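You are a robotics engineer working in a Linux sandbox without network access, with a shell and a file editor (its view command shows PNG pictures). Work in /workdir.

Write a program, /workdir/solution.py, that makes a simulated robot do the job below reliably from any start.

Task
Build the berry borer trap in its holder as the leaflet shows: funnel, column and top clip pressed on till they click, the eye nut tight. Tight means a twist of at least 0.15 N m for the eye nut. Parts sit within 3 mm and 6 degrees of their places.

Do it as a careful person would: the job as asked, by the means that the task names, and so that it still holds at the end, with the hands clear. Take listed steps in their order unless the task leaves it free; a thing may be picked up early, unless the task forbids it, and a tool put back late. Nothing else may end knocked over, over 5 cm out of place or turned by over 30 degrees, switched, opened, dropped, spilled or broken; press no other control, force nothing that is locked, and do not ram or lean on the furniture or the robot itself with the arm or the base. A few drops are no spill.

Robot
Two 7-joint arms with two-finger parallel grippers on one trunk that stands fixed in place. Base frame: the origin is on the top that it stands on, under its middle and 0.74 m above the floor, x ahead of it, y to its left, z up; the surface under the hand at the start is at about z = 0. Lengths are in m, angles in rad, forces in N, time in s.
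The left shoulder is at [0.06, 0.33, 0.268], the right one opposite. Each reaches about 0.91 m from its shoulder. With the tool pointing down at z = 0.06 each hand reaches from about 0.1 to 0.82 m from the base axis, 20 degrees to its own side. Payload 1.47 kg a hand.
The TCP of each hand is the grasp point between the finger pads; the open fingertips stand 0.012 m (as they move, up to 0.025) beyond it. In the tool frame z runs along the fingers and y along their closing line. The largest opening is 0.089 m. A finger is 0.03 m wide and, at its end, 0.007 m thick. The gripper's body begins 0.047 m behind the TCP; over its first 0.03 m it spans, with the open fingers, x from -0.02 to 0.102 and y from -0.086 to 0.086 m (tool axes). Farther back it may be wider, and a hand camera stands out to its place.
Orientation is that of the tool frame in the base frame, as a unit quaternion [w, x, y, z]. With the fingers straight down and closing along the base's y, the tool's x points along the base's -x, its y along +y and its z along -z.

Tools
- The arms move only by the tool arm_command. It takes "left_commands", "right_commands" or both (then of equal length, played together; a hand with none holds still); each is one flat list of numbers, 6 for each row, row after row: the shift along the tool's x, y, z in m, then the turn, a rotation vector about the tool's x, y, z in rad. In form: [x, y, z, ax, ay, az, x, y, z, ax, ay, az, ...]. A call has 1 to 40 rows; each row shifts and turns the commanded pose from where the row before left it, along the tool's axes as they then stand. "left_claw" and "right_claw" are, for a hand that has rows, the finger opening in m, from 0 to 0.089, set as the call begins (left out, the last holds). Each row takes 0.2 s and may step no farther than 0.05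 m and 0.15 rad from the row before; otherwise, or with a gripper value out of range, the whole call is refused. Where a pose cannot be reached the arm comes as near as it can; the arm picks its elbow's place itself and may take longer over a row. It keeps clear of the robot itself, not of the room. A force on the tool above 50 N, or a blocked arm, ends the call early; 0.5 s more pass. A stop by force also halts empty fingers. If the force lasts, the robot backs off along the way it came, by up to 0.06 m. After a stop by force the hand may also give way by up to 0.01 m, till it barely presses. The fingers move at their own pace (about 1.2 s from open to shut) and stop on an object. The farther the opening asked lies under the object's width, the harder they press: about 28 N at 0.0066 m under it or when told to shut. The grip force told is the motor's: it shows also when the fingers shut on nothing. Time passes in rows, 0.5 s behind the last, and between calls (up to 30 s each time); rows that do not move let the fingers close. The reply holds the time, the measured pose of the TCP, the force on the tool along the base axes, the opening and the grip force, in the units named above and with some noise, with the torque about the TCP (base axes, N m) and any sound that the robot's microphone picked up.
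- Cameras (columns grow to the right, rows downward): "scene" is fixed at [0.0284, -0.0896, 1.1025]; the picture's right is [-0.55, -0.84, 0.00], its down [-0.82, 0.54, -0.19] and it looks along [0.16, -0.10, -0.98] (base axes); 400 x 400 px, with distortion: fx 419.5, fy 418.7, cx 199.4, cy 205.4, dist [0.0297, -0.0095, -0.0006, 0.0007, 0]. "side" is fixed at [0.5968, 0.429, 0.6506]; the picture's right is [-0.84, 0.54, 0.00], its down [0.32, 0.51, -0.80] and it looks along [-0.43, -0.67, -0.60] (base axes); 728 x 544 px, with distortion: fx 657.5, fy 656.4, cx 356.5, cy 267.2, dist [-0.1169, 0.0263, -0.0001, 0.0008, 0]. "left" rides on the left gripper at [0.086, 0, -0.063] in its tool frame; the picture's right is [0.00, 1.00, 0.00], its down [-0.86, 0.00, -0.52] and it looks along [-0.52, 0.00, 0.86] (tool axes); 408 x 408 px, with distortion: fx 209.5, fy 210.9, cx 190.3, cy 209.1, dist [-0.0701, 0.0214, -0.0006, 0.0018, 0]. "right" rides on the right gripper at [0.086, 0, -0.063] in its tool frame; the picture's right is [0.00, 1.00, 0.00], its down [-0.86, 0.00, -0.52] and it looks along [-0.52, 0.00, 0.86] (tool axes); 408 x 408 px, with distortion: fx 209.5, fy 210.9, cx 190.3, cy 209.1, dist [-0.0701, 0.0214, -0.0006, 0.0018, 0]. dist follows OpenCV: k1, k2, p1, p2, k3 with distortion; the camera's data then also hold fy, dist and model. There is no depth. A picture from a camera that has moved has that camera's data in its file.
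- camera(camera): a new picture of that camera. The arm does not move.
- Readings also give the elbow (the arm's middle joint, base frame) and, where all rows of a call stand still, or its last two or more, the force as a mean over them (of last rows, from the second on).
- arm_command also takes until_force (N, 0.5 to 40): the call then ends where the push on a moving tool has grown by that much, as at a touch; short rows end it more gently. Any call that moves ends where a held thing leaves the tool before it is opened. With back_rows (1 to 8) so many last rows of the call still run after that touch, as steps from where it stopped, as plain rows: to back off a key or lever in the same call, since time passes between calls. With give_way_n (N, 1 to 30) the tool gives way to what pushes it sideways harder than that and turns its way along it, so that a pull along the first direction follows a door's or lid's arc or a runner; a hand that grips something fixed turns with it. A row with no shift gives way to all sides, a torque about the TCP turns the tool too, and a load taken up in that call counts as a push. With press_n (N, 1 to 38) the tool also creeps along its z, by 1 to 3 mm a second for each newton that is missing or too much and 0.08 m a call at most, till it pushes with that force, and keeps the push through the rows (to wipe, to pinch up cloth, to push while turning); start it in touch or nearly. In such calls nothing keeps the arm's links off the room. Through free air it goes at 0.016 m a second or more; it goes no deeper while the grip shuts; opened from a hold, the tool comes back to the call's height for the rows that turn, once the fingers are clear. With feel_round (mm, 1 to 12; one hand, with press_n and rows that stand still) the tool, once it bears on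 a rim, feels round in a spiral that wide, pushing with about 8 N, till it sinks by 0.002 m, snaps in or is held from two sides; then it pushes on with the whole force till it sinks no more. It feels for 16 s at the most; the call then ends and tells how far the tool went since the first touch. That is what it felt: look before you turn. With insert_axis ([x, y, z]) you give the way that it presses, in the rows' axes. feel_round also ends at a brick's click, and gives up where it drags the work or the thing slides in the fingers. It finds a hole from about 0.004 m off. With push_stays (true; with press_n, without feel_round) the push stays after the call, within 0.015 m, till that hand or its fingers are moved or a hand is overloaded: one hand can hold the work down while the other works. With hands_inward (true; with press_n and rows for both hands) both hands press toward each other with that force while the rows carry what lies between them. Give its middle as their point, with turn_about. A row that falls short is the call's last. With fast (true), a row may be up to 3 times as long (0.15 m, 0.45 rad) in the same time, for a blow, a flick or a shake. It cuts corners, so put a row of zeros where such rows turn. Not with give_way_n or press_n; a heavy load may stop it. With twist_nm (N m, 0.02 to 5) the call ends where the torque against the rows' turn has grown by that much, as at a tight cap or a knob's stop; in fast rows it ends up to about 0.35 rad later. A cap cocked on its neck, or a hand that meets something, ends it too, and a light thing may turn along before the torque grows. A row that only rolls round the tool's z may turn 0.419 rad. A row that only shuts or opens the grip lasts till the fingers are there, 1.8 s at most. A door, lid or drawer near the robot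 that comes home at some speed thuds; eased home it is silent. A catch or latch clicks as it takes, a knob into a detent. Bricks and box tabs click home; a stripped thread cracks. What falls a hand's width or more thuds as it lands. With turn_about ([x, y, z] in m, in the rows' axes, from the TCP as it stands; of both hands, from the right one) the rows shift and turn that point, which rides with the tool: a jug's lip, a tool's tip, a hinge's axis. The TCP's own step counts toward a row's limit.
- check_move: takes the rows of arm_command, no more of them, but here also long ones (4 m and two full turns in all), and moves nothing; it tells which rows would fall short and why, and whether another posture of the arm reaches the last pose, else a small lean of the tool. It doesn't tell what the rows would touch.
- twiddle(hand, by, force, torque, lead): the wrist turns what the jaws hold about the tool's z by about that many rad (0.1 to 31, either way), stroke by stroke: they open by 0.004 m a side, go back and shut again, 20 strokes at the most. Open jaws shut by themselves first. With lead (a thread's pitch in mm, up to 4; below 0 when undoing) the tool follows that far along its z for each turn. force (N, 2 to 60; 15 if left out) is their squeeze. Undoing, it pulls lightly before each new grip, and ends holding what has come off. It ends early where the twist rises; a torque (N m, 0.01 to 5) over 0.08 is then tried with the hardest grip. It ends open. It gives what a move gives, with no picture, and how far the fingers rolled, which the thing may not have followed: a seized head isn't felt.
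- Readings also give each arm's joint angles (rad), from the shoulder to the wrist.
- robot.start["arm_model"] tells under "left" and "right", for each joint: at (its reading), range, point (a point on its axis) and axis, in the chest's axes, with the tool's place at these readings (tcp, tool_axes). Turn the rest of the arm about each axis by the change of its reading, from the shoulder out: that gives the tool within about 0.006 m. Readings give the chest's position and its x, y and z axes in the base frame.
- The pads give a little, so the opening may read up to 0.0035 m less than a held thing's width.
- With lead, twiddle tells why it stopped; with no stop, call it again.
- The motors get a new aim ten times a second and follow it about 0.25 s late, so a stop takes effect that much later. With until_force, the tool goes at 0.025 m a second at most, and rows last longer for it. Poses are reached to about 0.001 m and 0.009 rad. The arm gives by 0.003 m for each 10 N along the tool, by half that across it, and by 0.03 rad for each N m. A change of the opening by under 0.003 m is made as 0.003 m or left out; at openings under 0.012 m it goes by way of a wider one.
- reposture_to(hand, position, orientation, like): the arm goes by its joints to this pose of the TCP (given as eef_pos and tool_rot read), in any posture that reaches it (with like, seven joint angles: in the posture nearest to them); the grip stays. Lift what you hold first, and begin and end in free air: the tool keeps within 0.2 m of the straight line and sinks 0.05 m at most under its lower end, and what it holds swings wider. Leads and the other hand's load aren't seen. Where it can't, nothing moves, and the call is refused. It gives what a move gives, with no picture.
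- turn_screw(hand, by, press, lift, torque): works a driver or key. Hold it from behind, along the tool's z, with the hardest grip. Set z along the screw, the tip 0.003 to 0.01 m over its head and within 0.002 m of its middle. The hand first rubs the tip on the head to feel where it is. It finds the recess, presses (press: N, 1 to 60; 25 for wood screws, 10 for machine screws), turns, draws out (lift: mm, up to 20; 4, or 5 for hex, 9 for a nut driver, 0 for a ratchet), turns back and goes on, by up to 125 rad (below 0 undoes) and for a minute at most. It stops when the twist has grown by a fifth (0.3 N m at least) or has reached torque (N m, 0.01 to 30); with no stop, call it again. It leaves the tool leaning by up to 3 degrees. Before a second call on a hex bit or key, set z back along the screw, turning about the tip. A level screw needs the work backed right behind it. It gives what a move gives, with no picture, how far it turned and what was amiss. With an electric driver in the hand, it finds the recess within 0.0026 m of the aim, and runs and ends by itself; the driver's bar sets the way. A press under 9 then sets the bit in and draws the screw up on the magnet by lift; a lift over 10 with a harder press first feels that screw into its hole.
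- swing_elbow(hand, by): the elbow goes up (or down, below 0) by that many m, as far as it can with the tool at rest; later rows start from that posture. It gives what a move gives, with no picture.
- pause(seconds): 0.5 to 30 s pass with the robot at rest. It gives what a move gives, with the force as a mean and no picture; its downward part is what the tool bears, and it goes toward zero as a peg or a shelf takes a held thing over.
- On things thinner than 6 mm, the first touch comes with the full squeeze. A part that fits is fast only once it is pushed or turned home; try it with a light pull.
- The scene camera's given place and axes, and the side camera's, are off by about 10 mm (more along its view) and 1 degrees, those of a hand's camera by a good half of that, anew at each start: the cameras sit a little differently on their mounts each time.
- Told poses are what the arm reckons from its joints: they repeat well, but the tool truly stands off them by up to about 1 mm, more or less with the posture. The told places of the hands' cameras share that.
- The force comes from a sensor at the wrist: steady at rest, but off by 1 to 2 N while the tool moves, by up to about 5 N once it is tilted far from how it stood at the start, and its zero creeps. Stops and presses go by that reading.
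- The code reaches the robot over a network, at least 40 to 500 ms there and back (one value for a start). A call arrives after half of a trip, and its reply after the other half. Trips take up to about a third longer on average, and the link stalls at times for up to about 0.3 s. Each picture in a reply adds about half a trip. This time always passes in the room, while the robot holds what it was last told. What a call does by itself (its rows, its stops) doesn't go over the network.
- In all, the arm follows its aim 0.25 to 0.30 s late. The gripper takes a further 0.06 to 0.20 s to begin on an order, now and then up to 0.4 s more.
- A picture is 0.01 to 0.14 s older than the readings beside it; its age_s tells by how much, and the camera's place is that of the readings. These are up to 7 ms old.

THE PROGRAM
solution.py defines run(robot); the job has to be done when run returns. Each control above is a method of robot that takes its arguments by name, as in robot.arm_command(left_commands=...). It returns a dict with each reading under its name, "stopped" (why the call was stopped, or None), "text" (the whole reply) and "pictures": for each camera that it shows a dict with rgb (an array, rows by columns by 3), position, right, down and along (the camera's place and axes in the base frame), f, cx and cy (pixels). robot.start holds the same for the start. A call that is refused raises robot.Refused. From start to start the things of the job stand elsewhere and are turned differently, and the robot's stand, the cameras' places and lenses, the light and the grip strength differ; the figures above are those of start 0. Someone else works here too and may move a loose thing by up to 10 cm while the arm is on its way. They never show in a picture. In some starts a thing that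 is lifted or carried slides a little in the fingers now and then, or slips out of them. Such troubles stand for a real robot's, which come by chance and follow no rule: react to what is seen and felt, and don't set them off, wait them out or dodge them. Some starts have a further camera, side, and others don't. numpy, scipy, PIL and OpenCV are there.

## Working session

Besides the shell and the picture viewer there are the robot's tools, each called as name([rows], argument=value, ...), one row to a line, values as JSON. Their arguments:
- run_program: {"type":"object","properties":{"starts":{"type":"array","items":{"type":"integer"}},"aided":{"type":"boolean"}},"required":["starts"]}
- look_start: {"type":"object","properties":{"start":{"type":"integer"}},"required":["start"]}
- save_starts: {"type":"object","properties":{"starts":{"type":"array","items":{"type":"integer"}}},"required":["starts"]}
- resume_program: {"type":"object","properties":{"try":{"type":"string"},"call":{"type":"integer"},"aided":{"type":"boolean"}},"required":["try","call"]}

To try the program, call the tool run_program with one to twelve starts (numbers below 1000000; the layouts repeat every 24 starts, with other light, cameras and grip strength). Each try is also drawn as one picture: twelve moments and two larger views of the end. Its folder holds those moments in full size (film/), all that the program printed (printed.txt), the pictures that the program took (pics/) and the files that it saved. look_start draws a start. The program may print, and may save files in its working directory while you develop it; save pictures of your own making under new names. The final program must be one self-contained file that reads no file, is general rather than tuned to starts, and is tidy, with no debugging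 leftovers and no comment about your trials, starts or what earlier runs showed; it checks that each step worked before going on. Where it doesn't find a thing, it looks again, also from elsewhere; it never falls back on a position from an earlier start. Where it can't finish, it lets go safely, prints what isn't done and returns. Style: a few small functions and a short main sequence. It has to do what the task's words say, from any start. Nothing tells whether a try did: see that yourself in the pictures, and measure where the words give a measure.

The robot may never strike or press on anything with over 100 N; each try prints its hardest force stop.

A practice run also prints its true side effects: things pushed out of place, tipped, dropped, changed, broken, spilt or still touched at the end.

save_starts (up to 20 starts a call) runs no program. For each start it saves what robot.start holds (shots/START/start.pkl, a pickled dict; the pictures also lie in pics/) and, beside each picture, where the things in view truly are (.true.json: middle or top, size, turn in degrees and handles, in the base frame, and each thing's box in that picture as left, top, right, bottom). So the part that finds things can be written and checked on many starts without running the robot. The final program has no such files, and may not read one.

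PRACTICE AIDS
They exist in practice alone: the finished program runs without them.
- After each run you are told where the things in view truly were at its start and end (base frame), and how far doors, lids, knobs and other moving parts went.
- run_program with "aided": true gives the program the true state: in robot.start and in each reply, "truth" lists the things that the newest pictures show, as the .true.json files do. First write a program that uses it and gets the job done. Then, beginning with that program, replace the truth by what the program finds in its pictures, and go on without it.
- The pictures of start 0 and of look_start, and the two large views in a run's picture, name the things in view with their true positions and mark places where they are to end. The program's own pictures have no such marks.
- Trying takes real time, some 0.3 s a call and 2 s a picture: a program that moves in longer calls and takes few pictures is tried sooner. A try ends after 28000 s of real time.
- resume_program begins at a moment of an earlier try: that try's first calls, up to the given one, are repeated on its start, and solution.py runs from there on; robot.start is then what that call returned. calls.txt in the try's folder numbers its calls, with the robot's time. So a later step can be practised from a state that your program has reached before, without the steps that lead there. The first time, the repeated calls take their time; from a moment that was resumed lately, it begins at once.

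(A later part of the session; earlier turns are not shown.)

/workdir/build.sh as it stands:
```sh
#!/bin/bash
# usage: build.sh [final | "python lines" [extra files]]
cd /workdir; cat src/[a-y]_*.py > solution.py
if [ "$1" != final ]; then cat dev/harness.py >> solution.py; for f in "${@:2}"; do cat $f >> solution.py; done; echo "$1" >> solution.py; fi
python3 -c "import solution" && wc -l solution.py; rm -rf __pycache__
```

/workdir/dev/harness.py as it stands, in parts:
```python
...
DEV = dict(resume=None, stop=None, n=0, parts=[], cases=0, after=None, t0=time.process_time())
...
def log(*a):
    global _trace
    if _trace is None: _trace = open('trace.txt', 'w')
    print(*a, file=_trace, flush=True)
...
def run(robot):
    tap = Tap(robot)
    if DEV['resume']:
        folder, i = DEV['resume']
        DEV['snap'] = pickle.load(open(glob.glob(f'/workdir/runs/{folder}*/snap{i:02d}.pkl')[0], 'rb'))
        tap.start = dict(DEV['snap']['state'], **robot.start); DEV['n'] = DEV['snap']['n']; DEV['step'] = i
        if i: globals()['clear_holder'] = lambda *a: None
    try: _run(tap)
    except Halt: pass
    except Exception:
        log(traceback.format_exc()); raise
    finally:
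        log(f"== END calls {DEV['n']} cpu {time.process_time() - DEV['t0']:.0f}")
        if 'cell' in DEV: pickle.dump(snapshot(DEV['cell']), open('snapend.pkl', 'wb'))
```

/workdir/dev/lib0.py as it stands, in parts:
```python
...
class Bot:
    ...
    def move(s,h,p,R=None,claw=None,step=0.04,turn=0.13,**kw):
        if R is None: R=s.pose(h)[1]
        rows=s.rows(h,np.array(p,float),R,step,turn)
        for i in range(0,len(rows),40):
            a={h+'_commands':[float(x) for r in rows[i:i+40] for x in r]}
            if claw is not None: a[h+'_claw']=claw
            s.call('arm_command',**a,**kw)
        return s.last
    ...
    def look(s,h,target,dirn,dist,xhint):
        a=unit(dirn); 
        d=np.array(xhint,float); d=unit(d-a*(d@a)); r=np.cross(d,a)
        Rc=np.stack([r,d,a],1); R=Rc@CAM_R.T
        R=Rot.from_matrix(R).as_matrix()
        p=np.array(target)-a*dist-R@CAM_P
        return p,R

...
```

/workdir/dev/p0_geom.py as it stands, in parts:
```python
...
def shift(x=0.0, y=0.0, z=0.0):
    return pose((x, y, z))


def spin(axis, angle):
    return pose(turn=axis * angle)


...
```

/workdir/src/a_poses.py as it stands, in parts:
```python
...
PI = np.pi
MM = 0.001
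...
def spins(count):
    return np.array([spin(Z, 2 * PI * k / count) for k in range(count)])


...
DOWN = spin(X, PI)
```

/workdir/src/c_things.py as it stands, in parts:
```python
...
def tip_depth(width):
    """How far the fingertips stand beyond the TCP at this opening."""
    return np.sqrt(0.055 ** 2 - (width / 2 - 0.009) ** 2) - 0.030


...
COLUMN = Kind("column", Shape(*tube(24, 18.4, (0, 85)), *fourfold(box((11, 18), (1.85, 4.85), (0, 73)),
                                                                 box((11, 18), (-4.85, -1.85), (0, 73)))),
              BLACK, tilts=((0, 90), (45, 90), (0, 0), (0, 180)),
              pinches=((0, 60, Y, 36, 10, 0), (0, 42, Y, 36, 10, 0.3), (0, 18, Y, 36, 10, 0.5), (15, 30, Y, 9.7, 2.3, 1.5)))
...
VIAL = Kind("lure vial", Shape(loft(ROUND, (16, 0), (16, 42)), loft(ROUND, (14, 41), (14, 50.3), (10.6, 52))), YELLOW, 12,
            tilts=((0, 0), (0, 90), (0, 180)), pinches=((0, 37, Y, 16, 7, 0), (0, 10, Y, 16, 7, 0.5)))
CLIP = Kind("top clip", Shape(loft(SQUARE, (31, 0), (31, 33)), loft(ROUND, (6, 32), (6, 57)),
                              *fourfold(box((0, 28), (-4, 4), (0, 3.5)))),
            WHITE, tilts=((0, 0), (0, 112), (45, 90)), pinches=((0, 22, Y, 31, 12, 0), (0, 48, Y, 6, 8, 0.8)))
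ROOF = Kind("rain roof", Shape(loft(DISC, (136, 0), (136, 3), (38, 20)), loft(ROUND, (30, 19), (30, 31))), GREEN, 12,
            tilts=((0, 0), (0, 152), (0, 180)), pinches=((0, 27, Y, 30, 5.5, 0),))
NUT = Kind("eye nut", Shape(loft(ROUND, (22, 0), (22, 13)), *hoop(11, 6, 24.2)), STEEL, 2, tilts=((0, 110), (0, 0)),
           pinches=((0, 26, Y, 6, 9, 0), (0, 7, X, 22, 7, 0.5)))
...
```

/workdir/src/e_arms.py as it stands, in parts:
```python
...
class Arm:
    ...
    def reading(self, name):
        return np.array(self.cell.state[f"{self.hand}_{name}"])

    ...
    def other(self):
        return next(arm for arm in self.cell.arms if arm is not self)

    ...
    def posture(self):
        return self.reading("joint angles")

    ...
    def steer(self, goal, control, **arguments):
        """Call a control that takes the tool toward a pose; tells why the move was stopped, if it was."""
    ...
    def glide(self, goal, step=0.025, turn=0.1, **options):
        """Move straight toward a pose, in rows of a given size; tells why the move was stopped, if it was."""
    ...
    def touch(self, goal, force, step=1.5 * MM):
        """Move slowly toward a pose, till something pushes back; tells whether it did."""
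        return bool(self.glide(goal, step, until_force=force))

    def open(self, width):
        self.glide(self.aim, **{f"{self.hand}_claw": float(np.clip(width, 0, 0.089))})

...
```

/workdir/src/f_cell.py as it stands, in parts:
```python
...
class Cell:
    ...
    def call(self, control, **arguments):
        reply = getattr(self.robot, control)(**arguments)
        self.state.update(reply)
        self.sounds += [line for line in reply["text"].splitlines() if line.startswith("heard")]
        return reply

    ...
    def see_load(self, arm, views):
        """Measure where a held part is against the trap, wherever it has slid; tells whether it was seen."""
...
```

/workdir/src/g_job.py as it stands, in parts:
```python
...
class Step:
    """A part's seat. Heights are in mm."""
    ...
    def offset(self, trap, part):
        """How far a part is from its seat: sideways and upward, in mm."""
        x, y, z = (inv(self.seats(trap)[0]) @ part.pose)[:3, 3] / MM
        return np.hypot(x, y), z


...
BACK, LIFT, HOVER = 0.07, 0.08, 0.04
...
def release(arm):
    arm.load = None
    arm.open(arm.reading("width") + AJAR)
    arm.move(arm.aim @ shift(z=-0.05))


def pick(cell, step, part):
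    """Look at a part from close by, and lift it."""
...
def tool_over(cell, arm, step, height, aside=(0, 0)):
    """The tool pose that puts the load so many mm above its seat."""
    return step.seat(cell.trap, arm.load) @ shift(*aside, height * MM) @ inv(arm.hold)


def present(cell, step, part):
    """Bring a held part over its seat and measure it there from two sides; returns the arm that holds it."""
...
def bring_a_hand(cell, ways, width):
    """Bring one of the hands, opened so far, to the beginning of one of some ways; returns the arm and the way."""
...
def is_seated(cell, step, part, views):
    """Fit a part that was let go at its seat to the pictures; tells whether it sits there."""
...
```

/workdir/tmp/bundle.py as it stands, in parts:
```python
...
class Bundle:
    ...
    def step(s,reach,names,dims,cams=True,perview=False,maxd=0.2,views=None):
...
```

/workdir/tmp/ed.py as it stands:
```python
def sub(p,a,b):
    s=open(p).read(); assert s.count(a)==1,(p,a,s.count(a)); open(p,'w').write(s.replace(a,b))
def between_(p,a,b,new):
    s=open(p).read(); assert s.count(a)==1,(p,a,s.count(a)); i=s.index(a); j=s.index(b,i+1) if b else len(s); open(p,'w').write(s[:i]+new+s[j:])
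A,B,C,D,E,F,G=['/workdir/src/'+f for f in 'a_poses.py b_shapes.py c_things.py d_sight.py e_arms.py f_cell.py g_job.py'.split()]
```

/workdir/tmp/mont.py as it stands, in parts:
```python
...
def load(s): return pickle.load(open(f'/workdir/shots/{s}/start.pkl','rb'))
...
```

View /tmp/a.png

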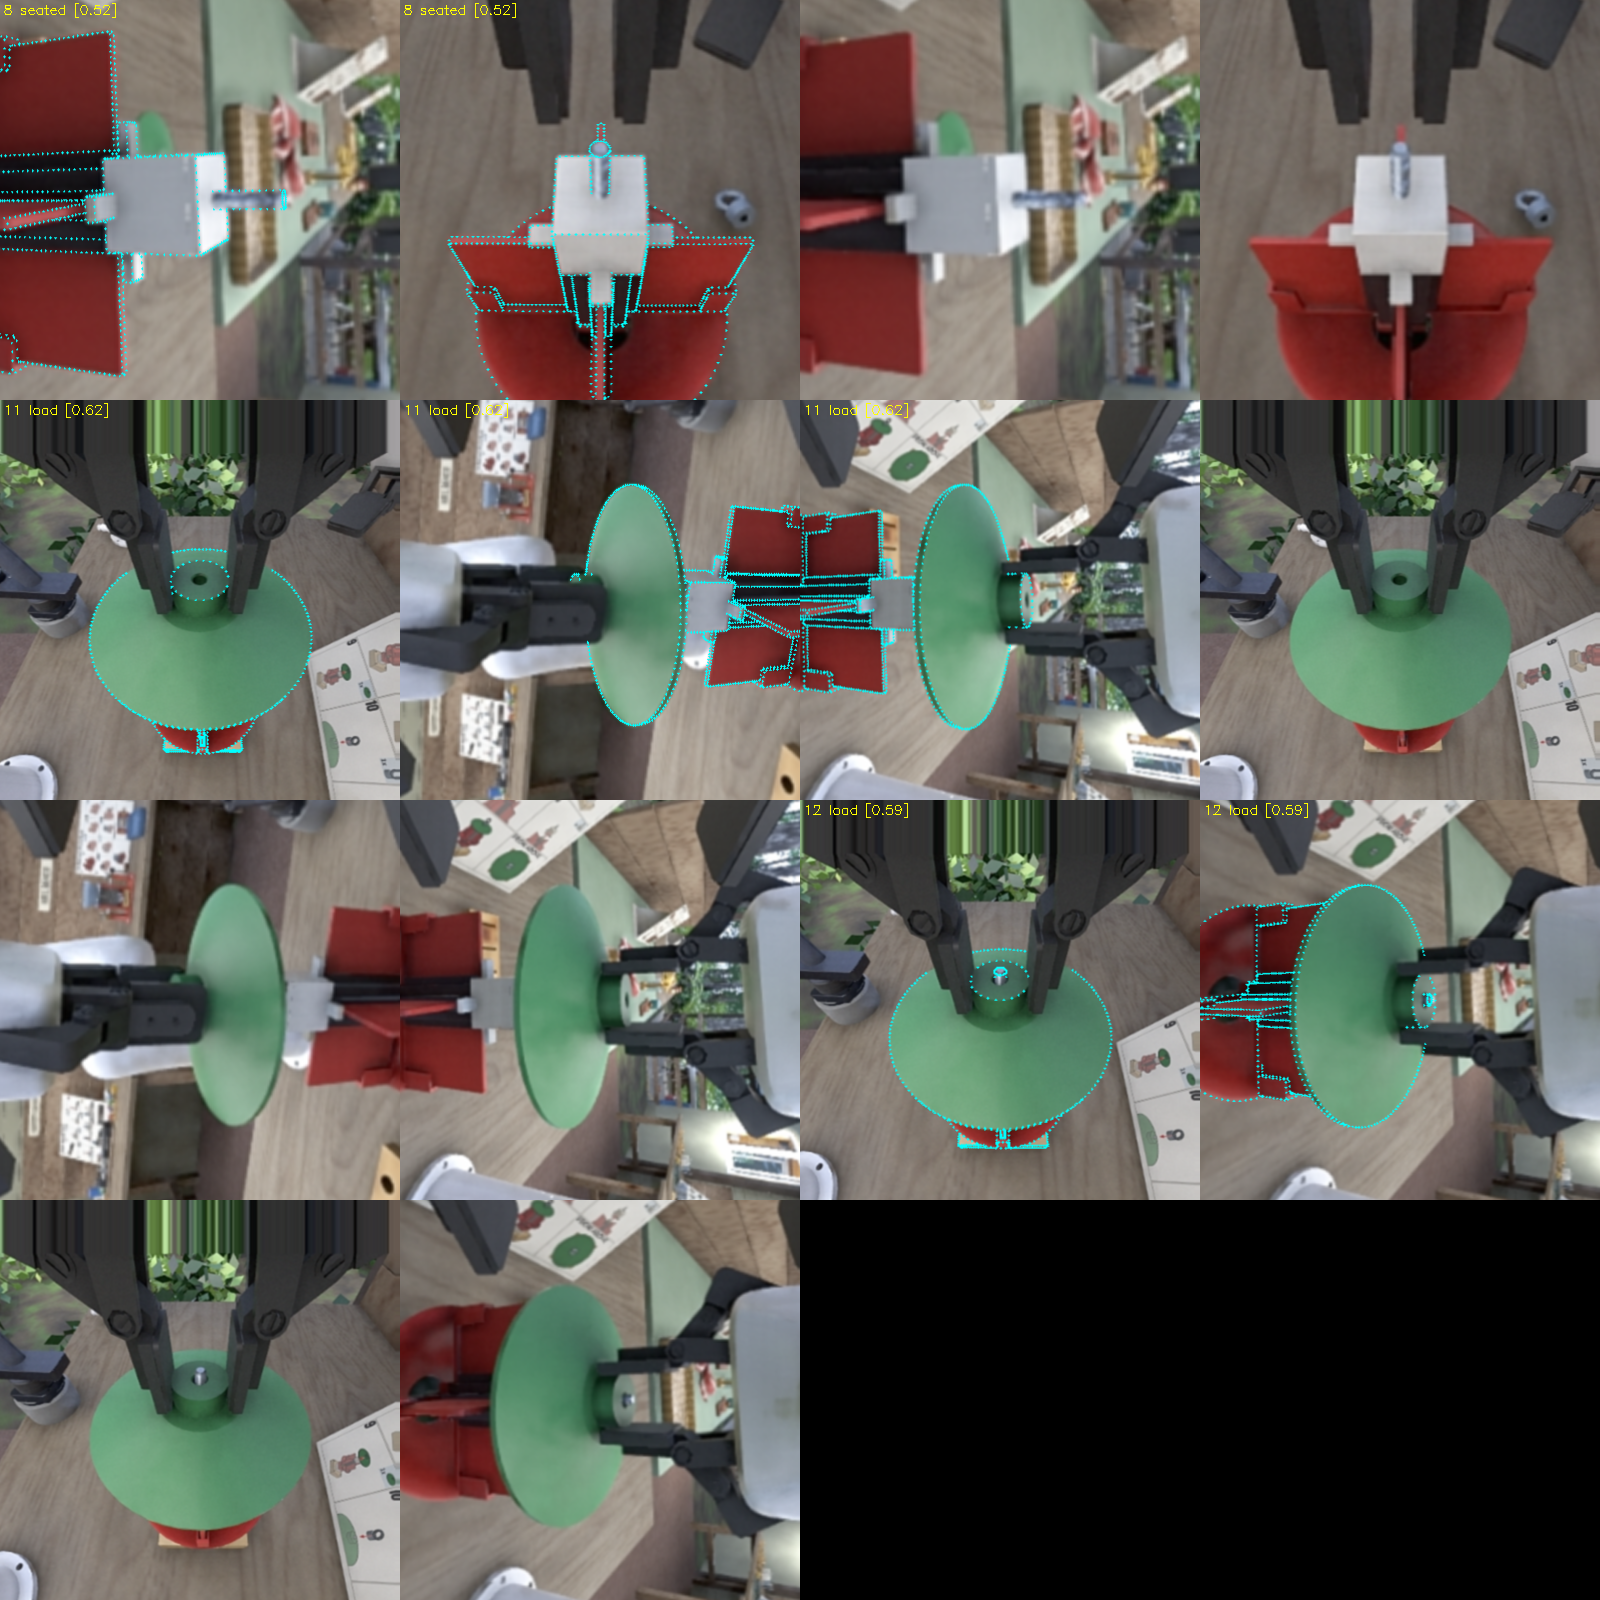

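```bash
cd /workdir && cat > /tmp/e.py <<'EOF'
exec(open('/workdir/tmp/ed.py').read())
between_(G,'         Step(VIAL, COLUMN','BACK, LIFT','''         Step(VIAL, COLUMN, shift(z=48 * MM), 37, 20, drop=10),
         Step(CLIP, COLUMN, shift(z=75 * MM), 10, 4, press=(33, 10)),
         Step(ROOF, CLIP, shift(z=18 * MM), 39),
         Step(NUT, CLIP, shift(z=49 * MM), 8, 9)]

''')
EOF
python3 /tmp/e.py
cat > dev/nut1.py <<'EOF'
def after(cell, step, part):
    pick(cell, step, part)
    arm = present(cell, step, part)
    arm.glide(tool_over(cell, arm, step, 11), 5 * MM)
    for k, aside in enumerate([(0, 0), (0.0007, 0), (-0.0007, 0), (0, 0.0007), (0, -0.0007), (0.0015, 0), (-0.0015, 0), (0.0025, 0), (0, 0)]):
        arm.glide(tool_over(cell, arm, step, 11, aside), 5 * MM)
        arm.touch(tool_over(cell, arm, step, -3, aside), 3, 0.7 * MM)
        log('OFFSET', aside, step.offset(cell.trap, part))
    cell.see_load(arm, [arm.look(), arm.other.look()])
    log('OFFSET', step.offset(cell.trap, part))
    release(arm)
    is_seated(cell, step, part, [arm.look(), arm.other.look()])
    log('OFFSET', step.offset(cell.trap, part))
DEV['after'] = after
EOF
./build.sh "DEV['stop']=11; DEV['resume']=('022_start3',8)" dev/nut1.py
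```

```text
1600 solution.py
```

resume_program(try="022_start3", call=245)

```text
start 3: the program ran to its end; ended at 668 s after 137 calls; force stops 0; side effects: none; picture: runs/024_start3/film.png
truly, at the start (base frame, m): catch jar middle [0.135, 0.021, 0.031], turned -76.0 degrees; lift strainer middle [0.46, 0.141, 0.039], turned -175.0 degrees; trap vane middle [0.326, -0.395, 0.04], turned -85.0 degrees; trap vane middle [0.362, -0.392, 0.04], turned -85.0 degrees; trap vane middle [0.398, -0.389, 0.04], turned -85.0 degrees; trap vane middle [0.434, -0.386, 0.04], turned -85.0 degrees; lure vial middle [0.434, -0.115, 0.026], turned 143.0 degrees; rain roof middle [0.359, -0.606, 0.016], turned 24.0 degrees; trap funnel middle [0.29, 0.083, 0.038], turned 123.0 degrees; slotted column middle [0.281, -0.335, 0.018], turned -177.0 degrees; top clip middle [0.19, -0.444, 0.029], turned -45.0 degrees; eye nut middle [0.42, -0.047, 0.008], turned -158.0 degrees; leaflet middle [0.605, -0.26, 0.133], turned -89.0 degrees
truly, at the end (base frame, m): catch jar middle [0.319, -0.181, 0.039], turned -86.0 degrees; lift strainer middle [0.319, -0.18, 0.051], turned -175.0 degrees; trap vane middle [0.322, -0.218, 0.146], turned -86.0 degrees; trap vane middle [0.282, -0.184, 0.146], turned 5.0 degrees; trap vane middle [0.316, -0.144, 0.146], turned -85.0 degrees; trap vane middle [0.356, -0.178, 0.146], turned 5.0 degrees; rain roof middle [0.319, -0.181, 0.219], turned 100.0 degrees; trap funnel middle [0.319, -0.181, 0.098], turned 95.0 degrees; slotted column middle [0.319, -0.181, 0.153], turned 95.0 degrees; top clip middle [0.319, -0.181, 0.214], turned -85.0 degrees; eye nut middle [0.319, -0.181, 0.257], turned -85.0 degrees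; leaflet middle [0.605, -0.26, 0.133], turned -89.0 degrees
```

```bash
cd /workdir && awk '/STEP 11/,0' runs/024_start3/trace.txt | grep -v camera | cut -c1-190
```

```text
== STEP 11 eye nut after call 328 clock 570 cpu 11
329 repost L after>pick>go  t575 p[402.0, -28.3, 314.6] w88.6 F[0.0, 0.4, 1.0] 
330 repost L after>pick>go  t577 p[424.4, -59.6, 101.0] w88.6 F[0.3, -0.6, 0.1] 
331 arm_co L after>pick>open {'left_claw': 0.036} t579 p[424.9, -59.9, 100.6] w36.0 F[0.3, -0.3, 0.2] 
   CASE 13 again eye nut: True ratings [0.43] moved [0.2, 1.4, -0.0] turned [0.0, 0.3, -0.1] cpu 0.2
333 arm_co L after>pick>grasp>move {'rows': '1:[1.3, 0.8, 13.9][-0.0, -0.1, -0.4]'} t580 p[425.5, -59.5, 86.9] w36.0 F[0.0, -0.4, 0.1] 
334 arm_co L after>pick>grasp>touch {'until_force': 6, 'rows': '12:[0.1, -0.0, 56.0][0.0, -0.0, 0.0]'} t583 p[427.7, -64.2, 30.5] w36.0 F[0.1, -0.4, 0.0] 
335 arm_co L after>pick>grasp>open {'left_claw': 0.0} t584 p[427.8, -64.0, 30.5] w22.0 F[0.2, -0.3, 0.1] 
336 arm_co L after>pick {'rows': '4:[-6.9, -0.0, -79.7][0.0, 0.0, 0.0]'} t586 p[427.0, -63.5, 111.0] w22.0 F[0.2, -0.5, -0.1] 
337 repost L after>present>hand_over>go  t590 p[429.4, 11.3, 242.5] w22.0 F[1.8, 0.5, 0.4] 
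338 repost R after>present>hand_over>go  t592 p[337.2, -38.3, 349.2] w43.9 F[-0.3, 2.0, 0.3] 
339 repost R after>present>hand_over>go  t594 p[337.9, -38.4, 299.9] w43.9 F[0.2, 1.5, 0.2] 
340 arm_co R after>present>hand_over>open {'right_claw': 0.02} t595 p[337.8, -38.4, 299.8] w20.2 F[0.1, 1.5, 0.3] 
   CASE 14 load eye nut: True ratings [0.44] moved [-0.2, -0.5, -0.7] turned [-0.2, 0.1, 0.3] cpu 0.6
343 arm_co R after>present>hand_over>grasp>move {'rows': '1:[-0.7, 0.2, 14.1][-0.2, -0.2, -0.4]'} t597 p[349.1, -34.1, 291.1] w20.2 F[-0.3, 1.6, -0.1] 
344 arm_co R after>present>hand_over>grasp>touch {'until_force': 6, 'rows': '12:[0.2, -0.0, 55.8][0.1, -0.0, 0.0]'} t600 p[393.7, -18.2, 263.7] w20.2 F[-0.1, 1.2, -0.3] 
345 arm_co R after>present>hand_over>grasp>open {'right_claw': 0.0} t601 p[393.6, -18.1, 263.6] w6.1 F[-0.1, 1.7, -0.4] 
346 arm_co L after>present>hand_over>release>open {'left_claw': 0.036} t602 p[429.1, 10.8, 242.2] w35.6 F[1.6, 0.4, 0.6] 
347 arm_co L after>present>hand_over>release>move {'rows': '2:[0.0, 0.0, -50.0][0.0, 0.0, 0.0]'} t603 p[426.8, 60.9, 242.9] w35.6 F[1.7, 0.6, 0.6] 
348 repost R after>present>go  t606 p[319.4, -179.8, 323.9] w6.1 F[0.1, 2.0, -0.4] 
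350 arm_co L after>present>watch>open {'left_claw': 0.089} t608 p[427.1, 60.5, 242.7] w88.6 F[1.7, 0.5, 0.7] 
351 repost L after>present>watch>look_at>go  t613 p[382.5, -94.2, 290.9] w88.6 F[-1.0, 0.6, 1.0] 
   CASE 15 load eye nut: True ratings [0.32] moved [0.0, -0.4, -1.3] turned [-0.0, 0.2, 0.0] cpu 0.6
353 arm_co R after>present>move {'rows': '2:[-0.2, -0.8, 29.1][0.0, 0.2, 0.3]'} t615 p[320.2, -179.6, 295.2] w6.1 F[0.1, 1.8, -0.6] 
356 repost L after>present>watch>look_at>go  t620 p[374.8, -89.1, 290.7] w88.6 F[-0.1, 0.4, 0.8] 
   CASE 16 load eye nut: True ratings [0.32] moved [0.4, -0.2, 0.5] turned [0.1, 1.5, 0.0] cpu 1.0
358 arm_co R after {'rows': '2:[-1.2, 0.4, 7.4][0.1, 1.6, -0.1]'} t623 p[320.1, -178.7, 287.7] w6.1 F[0.4, 1.6, -0.5] 
359 arm_co R after {'rows': '1:[-0.1, 0.1, 0.0][0.0, 0.1, 0.1]'} t624 p[320.1, -178.6, 287.2] w6.1 F[0.3, 1.6, -0.3] 
360 arm_co R after>touch {'until_force': 3, 'rows': '20:[-0.5, 0.1, 13.9][0.0, -0.1, -0.1]'} t627 p[319.7, -178.4, 279.9] w6.1 F[-0.5, 1.3, 0.4] stopped in row 15 (right hand): FORCE
OFFSET (0, 0) (np.float64(0.2094187377686826), np.float64(3.3107300738156598))
361 arm_co R after {'rows': '2:[1.1, -0.1, -7.7][0.1, -0.3, -0.2]'} t628 p[320.3, -179.8, 286.6] w6.1 F[0.1, 1.5, -2.7] 
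362 arm_co R after>touch {'until_force': 3, 'rows': '19:[-1.0, 0.4, 13.0][-0.2, 0.3, 0.3]'} t632 p[319.8, -178.9, 280.1] w6.1 F[0.3, 1.1, -1.9] stopped in row 16 (right hand): FORCE
OFFSET (0.0007, 0) (np.float64(0.2612262422540155), np.float64(3.4976725285006114))
363 arm_co R after {'rows': '2:[-0.9, -0.1, -7.5][-0.3, 0.3, 0.3]'} t633 p[319.9, -177.8, 288.0] w6.1 F[0.4, 1.4, -2.9] 
364 arm_co R after>touch {'until_force': 3, 'rows': '21:[-0.4, 0.1, 14.1][0.1, -0.1, -0.1]'} t637 p[320.2, -177.7, 280.5] w6.1 F[-0.1, 1.5, -2.2] stopped in row 15 (right hand): FORCE
OFFSET (-0.0007, 0) (np.float64(0.6253208104450937), np.float64(3.9129851077234488))
365 arm_co R after {'rows': '2:[1.0, -0.2, -7.1][0.3, -0.3, -0.3]'} t638 p[320.0, -178.9, 287.1] w6.1 F[0.2, 1.4, -3.0] 
366 arm_co R after>touch {'until_force': 3, 'rows': '20:[-0.5, -0.2, 13.8][0.1, 0.1, -0.1]'} t641 p[320.2, -179.1, 280.2] w6.1 F[0.0, 1.5, -2.0] stopped in row 14 (right hand): FORCE
OFFSET (0, 0.0007) (np.float64(0.4789168995365113), np.float64(3.6004990558055336))
367 arm_co R after {'rows': '2:[-0.4, 1.0, -7.4][0.3, 0.2, -0.2]'} t642 p[318.7, -178.1, 287.3] w6.1 F[-0.2, 1.5, -2.7] 
368 arm_co R after>touch {'until_force': 3, 'rows': '20:[-0.3, -0.1, 13.9][-0.1, -0.1, 0.1]'} t646 p[319.2, -178.8, 280.4] w6.1 F[0.0, 1.6, -1.8] stopped in row 14 (right hand): FORCE
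OFFSET (0, -0.0007) (np.float64(0.5960587821767526), np.float64(3.803389098723325))
369 arm_co R after {'rows': '2:[1.5, -0.7, -7.2][-0.1, -0.1, 0.3]'} t647 p[320.2, -179.9, 287.5] w6.1 F[0.1, 1.7, -2.8] 
370 arm_co R after>touch {'until_force': 3, 'rows': '20:[-0.4, 0.1, 14.0][-0.1, 0.0, -0.1]'} t650 p[320.1, -179.6, 280.2] w6.1 F[0.3, 1.6, -2.2] stopped in row 14 (right hand): FORCE
OFFSET (0.0015, 0) (np.float64(1.1026733609792303), np.float64(3.6019178513554406))
371 arm_co R after {'rows': '2:[-2.4, 0.2, -7.5][-0.1, 0.0, -0.2]'} t651 p[319.7, -177.4, 287.0] w6.1 F[-0.3, 1.3, -2.7] 
372 arm_co R after>touch {'until_force': 3, 'rows': '20:[-0.5, 0.0, 13.8][-0.0, -0.0, -0.0]'} t655 p[319.7, -177.7, 280.2] w6.1 F[-0.3, 1.2, -1.9] stopped in row 14 (right hand): FORCE
OFFSET (-0.0015, 0) (np.float64(0.7877195451445915), np.float64(3.6053636194943173))
373 arm_co R after {'rows': '2:[3.6, -0.1, -7.3][-0.1, -0.1, -0.1]'} t656 p[320.1, -180.7, 287.6] w6.1 F[0.0, 2.1, -2.5] 
374 arm_co R after>touch {'until_force': 3, 'rows': '21:[-0.3, 0.0, 14.0][-0.0, 0.1, 0.1]'} t659 p[320.4, -180.5, 280.1] w6.1 F[-0.1, 2.5, -1.9] stopped in row 15 (right hand): FORCE
OFFSET (0.0025, 0) (np.float64(1.9394205541906249), np.float64(3.4980474313178744))
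375 arm_co R after {'rows': '2:[-1.8, 0.4, -7.6][-0.1, 0.2, 0.3]'} t660 p[319.1, -179.7, 287.8] w6.1 F[0.0, 1.9, -2.8] 
376 arm_co R after>touch {'until_force': 3, 'rows': '21:[-1.6, -0.8, 14.2][0.0, -0.2, -0.1]'} t664 p[319.3, -178.5, 280.1] w6.1 F[0.3, 1.9, -2.0] stopped in row 14 (right hand): FORCE
OFFSET (0, 0) (np.float64(0.5030408899930465), np.float64(3.509735181770113))
   CASE 17 load eye nut: True ratings [0.26] moved [0.2, 0.1, 0.3] turned [-0.1, 2.5, 0.0] cpu 0.7
OFFSET (np.float64(0.8125357701311746), np.float64(3.5803134385559154))
379 arm_co R after>release>open {'right_claw': 0.0201} t666 p[319.4, -178.5, 280.1] w20.2 F[0.4, 1.4, 0.0] 
380 arm_co R after>release>move {'rows': '2:[0.0, 0.0, -50.0][0.0, 0.0, 0.0]'} t668 p[318.9, -176.8, 330.4] w20.2 F[0.2, 1.4, -0.2] 
   CASE 18 seated eye nut: False ratings [0.51] moved [-0.1, -0.9, -0.9] turned [0.1, -2.4, -0.4] cpu 0.4
OFFSET (np.float64(0.34537135758041443), np.float64(2.7489234494340042))
== END calls 382 cpu 20
```

```bash
cd /workdir && tail -4 runs/024_start3/calls.txt | cut -c1-200
python3 - <<'EOF'
exec(open('/workdir/tmp/ed.py').read())
sub('/workdir/dev/harness.py',"""        folder, i = DEV['resume']
        DEV['snap'] = pickle.load(open(glob.glob(f'/workdir/runs/{folder}*/snap{i:02d}.pkl')[0], 'rb'))""","""        folder, i, *end = DEV['resume']
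        DEV['snap'] = pickle.load(open(glob.glob(f'/workdir/runs/{folder}*/snap' + ('end' if end else f'{i:02d}') + '.pkl')[0], 'rb'))""")
EOF
cat > dev/nut2.py <<'EOF'
def after(cell, step, part):
    goals = part.pose @ spins(2) @ shift(z=17 * MM) @ DOWN @ shift(z=-tip_depth(6 * MM))
    ways = np.stack([shift(z=0.04) @ goals] + [goals @ spin(Z, a) for a in np.linspace(0, PI, 5)], 1)
    arm, way = bring_a_hand(cell, ways, np.array(0.04))
    arm.touch(way[1], 4, 5 * MM)
    for stroke in range(12):
        arm.open(0)
        start = arm.aim
        for k in range(4):
            stopped = arm.steer(start @ spin(Z, (k + 1) * PI / 4), 'arm_command', **{f'{arm.hand}_commands': [0, 0, 0, 0, 0, PI / 32] * 8}, twist_nm=0.06, press_n=3)
            if stopped: break
        if stopped: break
        arm.open(0.04)
        here = arm.aim
        arm.steer(here @ spin(Z, -PI), 'arm_command', **{f'{arm.hand}_commands': [0, 0, 0, 0, 0, -PI / 8] * 8})
    for k in range(30):
        r = cell.call('arm_command', **{f'{arm.hand}_commands': [0, 0, 0, 0, 0, 0.01] * 2}, twist_nm=0.3)
        log('   q7', arm.posture[6], 'grip', arm.reading('finger_force'))
        if abs(arm.reading('wrist_torque')[2]) > 0.8: break
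    arm.open(0.04)
    arm.move(shift(z=0.05) @ arm.aim)
    is_seated(cell, step, part, [arm.look(), arm.other.look()])
    log('OFFSET', step.offset(cell.trap, part))
DEV['after'] = after
EOF
./build.sh "DEV['stop']=11; DEV['resume']=('024_start3',11,'end')" dev/nut2.py
```

```text
379 666.5 s arm_command
380 667.5 s arm_command
381 667.6 s camera
382 667.8 s camera
1610 solution.py
```

resume_program(try="024_start3", call=380)

```text
start 3: the program ran to its end; ended at 834 s after 96 calls; force stops 0; side effects: none; picture: runs/025_start3/film.png
truly, at the start (base frame, m): catch jar middle [0.135, 0.021, 0.031], turned -76.0 degrees; lift strainer middle [0.46, 0.141, 0.039], turned -175.0 degrees; trap vane middle [0.326, -0.395, 0.04], turned -85.0 degrees; trap vane middle [0.362, -0.392, 0.04], turned -85.0 degrees; trap vane middle [0.398, -0.389, 0.04], turned -85.0 degrees; trap vane middle [0.434, -0.386, 0.04], turned -85.0 degrees; lure vial middle [0.434, -0.115, 0.026], turned 143.0 degrees; rain roof middle [0.359, -0.606, 0.016], turned 24.0 degrees; trap funnel middle [0.29, 0.083, 0.038], turned 123.0 degrees; slotted column middle [0.281, -0.335, 0.018], turned -177.0 degrees; top clip middle [0.19, -0.444, 0.029], turned -45.0 degrees; eye nut middle [0.42, -0.047, 0.008], turned -158.0 degrees; leaflet middle [0.605, -0.26, 0.133], turned -89.0 degrees
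truly, at the end (base frame, m): catch jar middle [0.32, -0.18, 0.039], turned -87.0 degrees; lift strainer middle [0.319, -0.18, 0.051], turned -176.0 degrees; trap vane middle [0.321, -0.218, 0.146], turned -87.0 degrees; trap vane middle [0.282, -0.183, 0.146], turned 3.0 degrees; trap vane middle [0.317, -0.143, 0.146], turned -87.0 degrees; trap vane middle [0.356, -0.178, 0.146], turned 3.0 degrees; rain roof middle [0.319, -0.179, 0.219], turned 97.0 degrees; trap funnel middle [0.32, -0.18, 0.098], turned 93.0 degrees; slotted column middle [0.32, -0.18, 0.153], turned 94.0 degrees; top clip middle [0.32, -0.18, 0.214], turned -86.0 degrees; eye nut middle [0.32, -0.18, 0.253], turned -117.0 degrees; leaflet middle [0.605, -0.26, 0.133], turned -89.0 degrees
```

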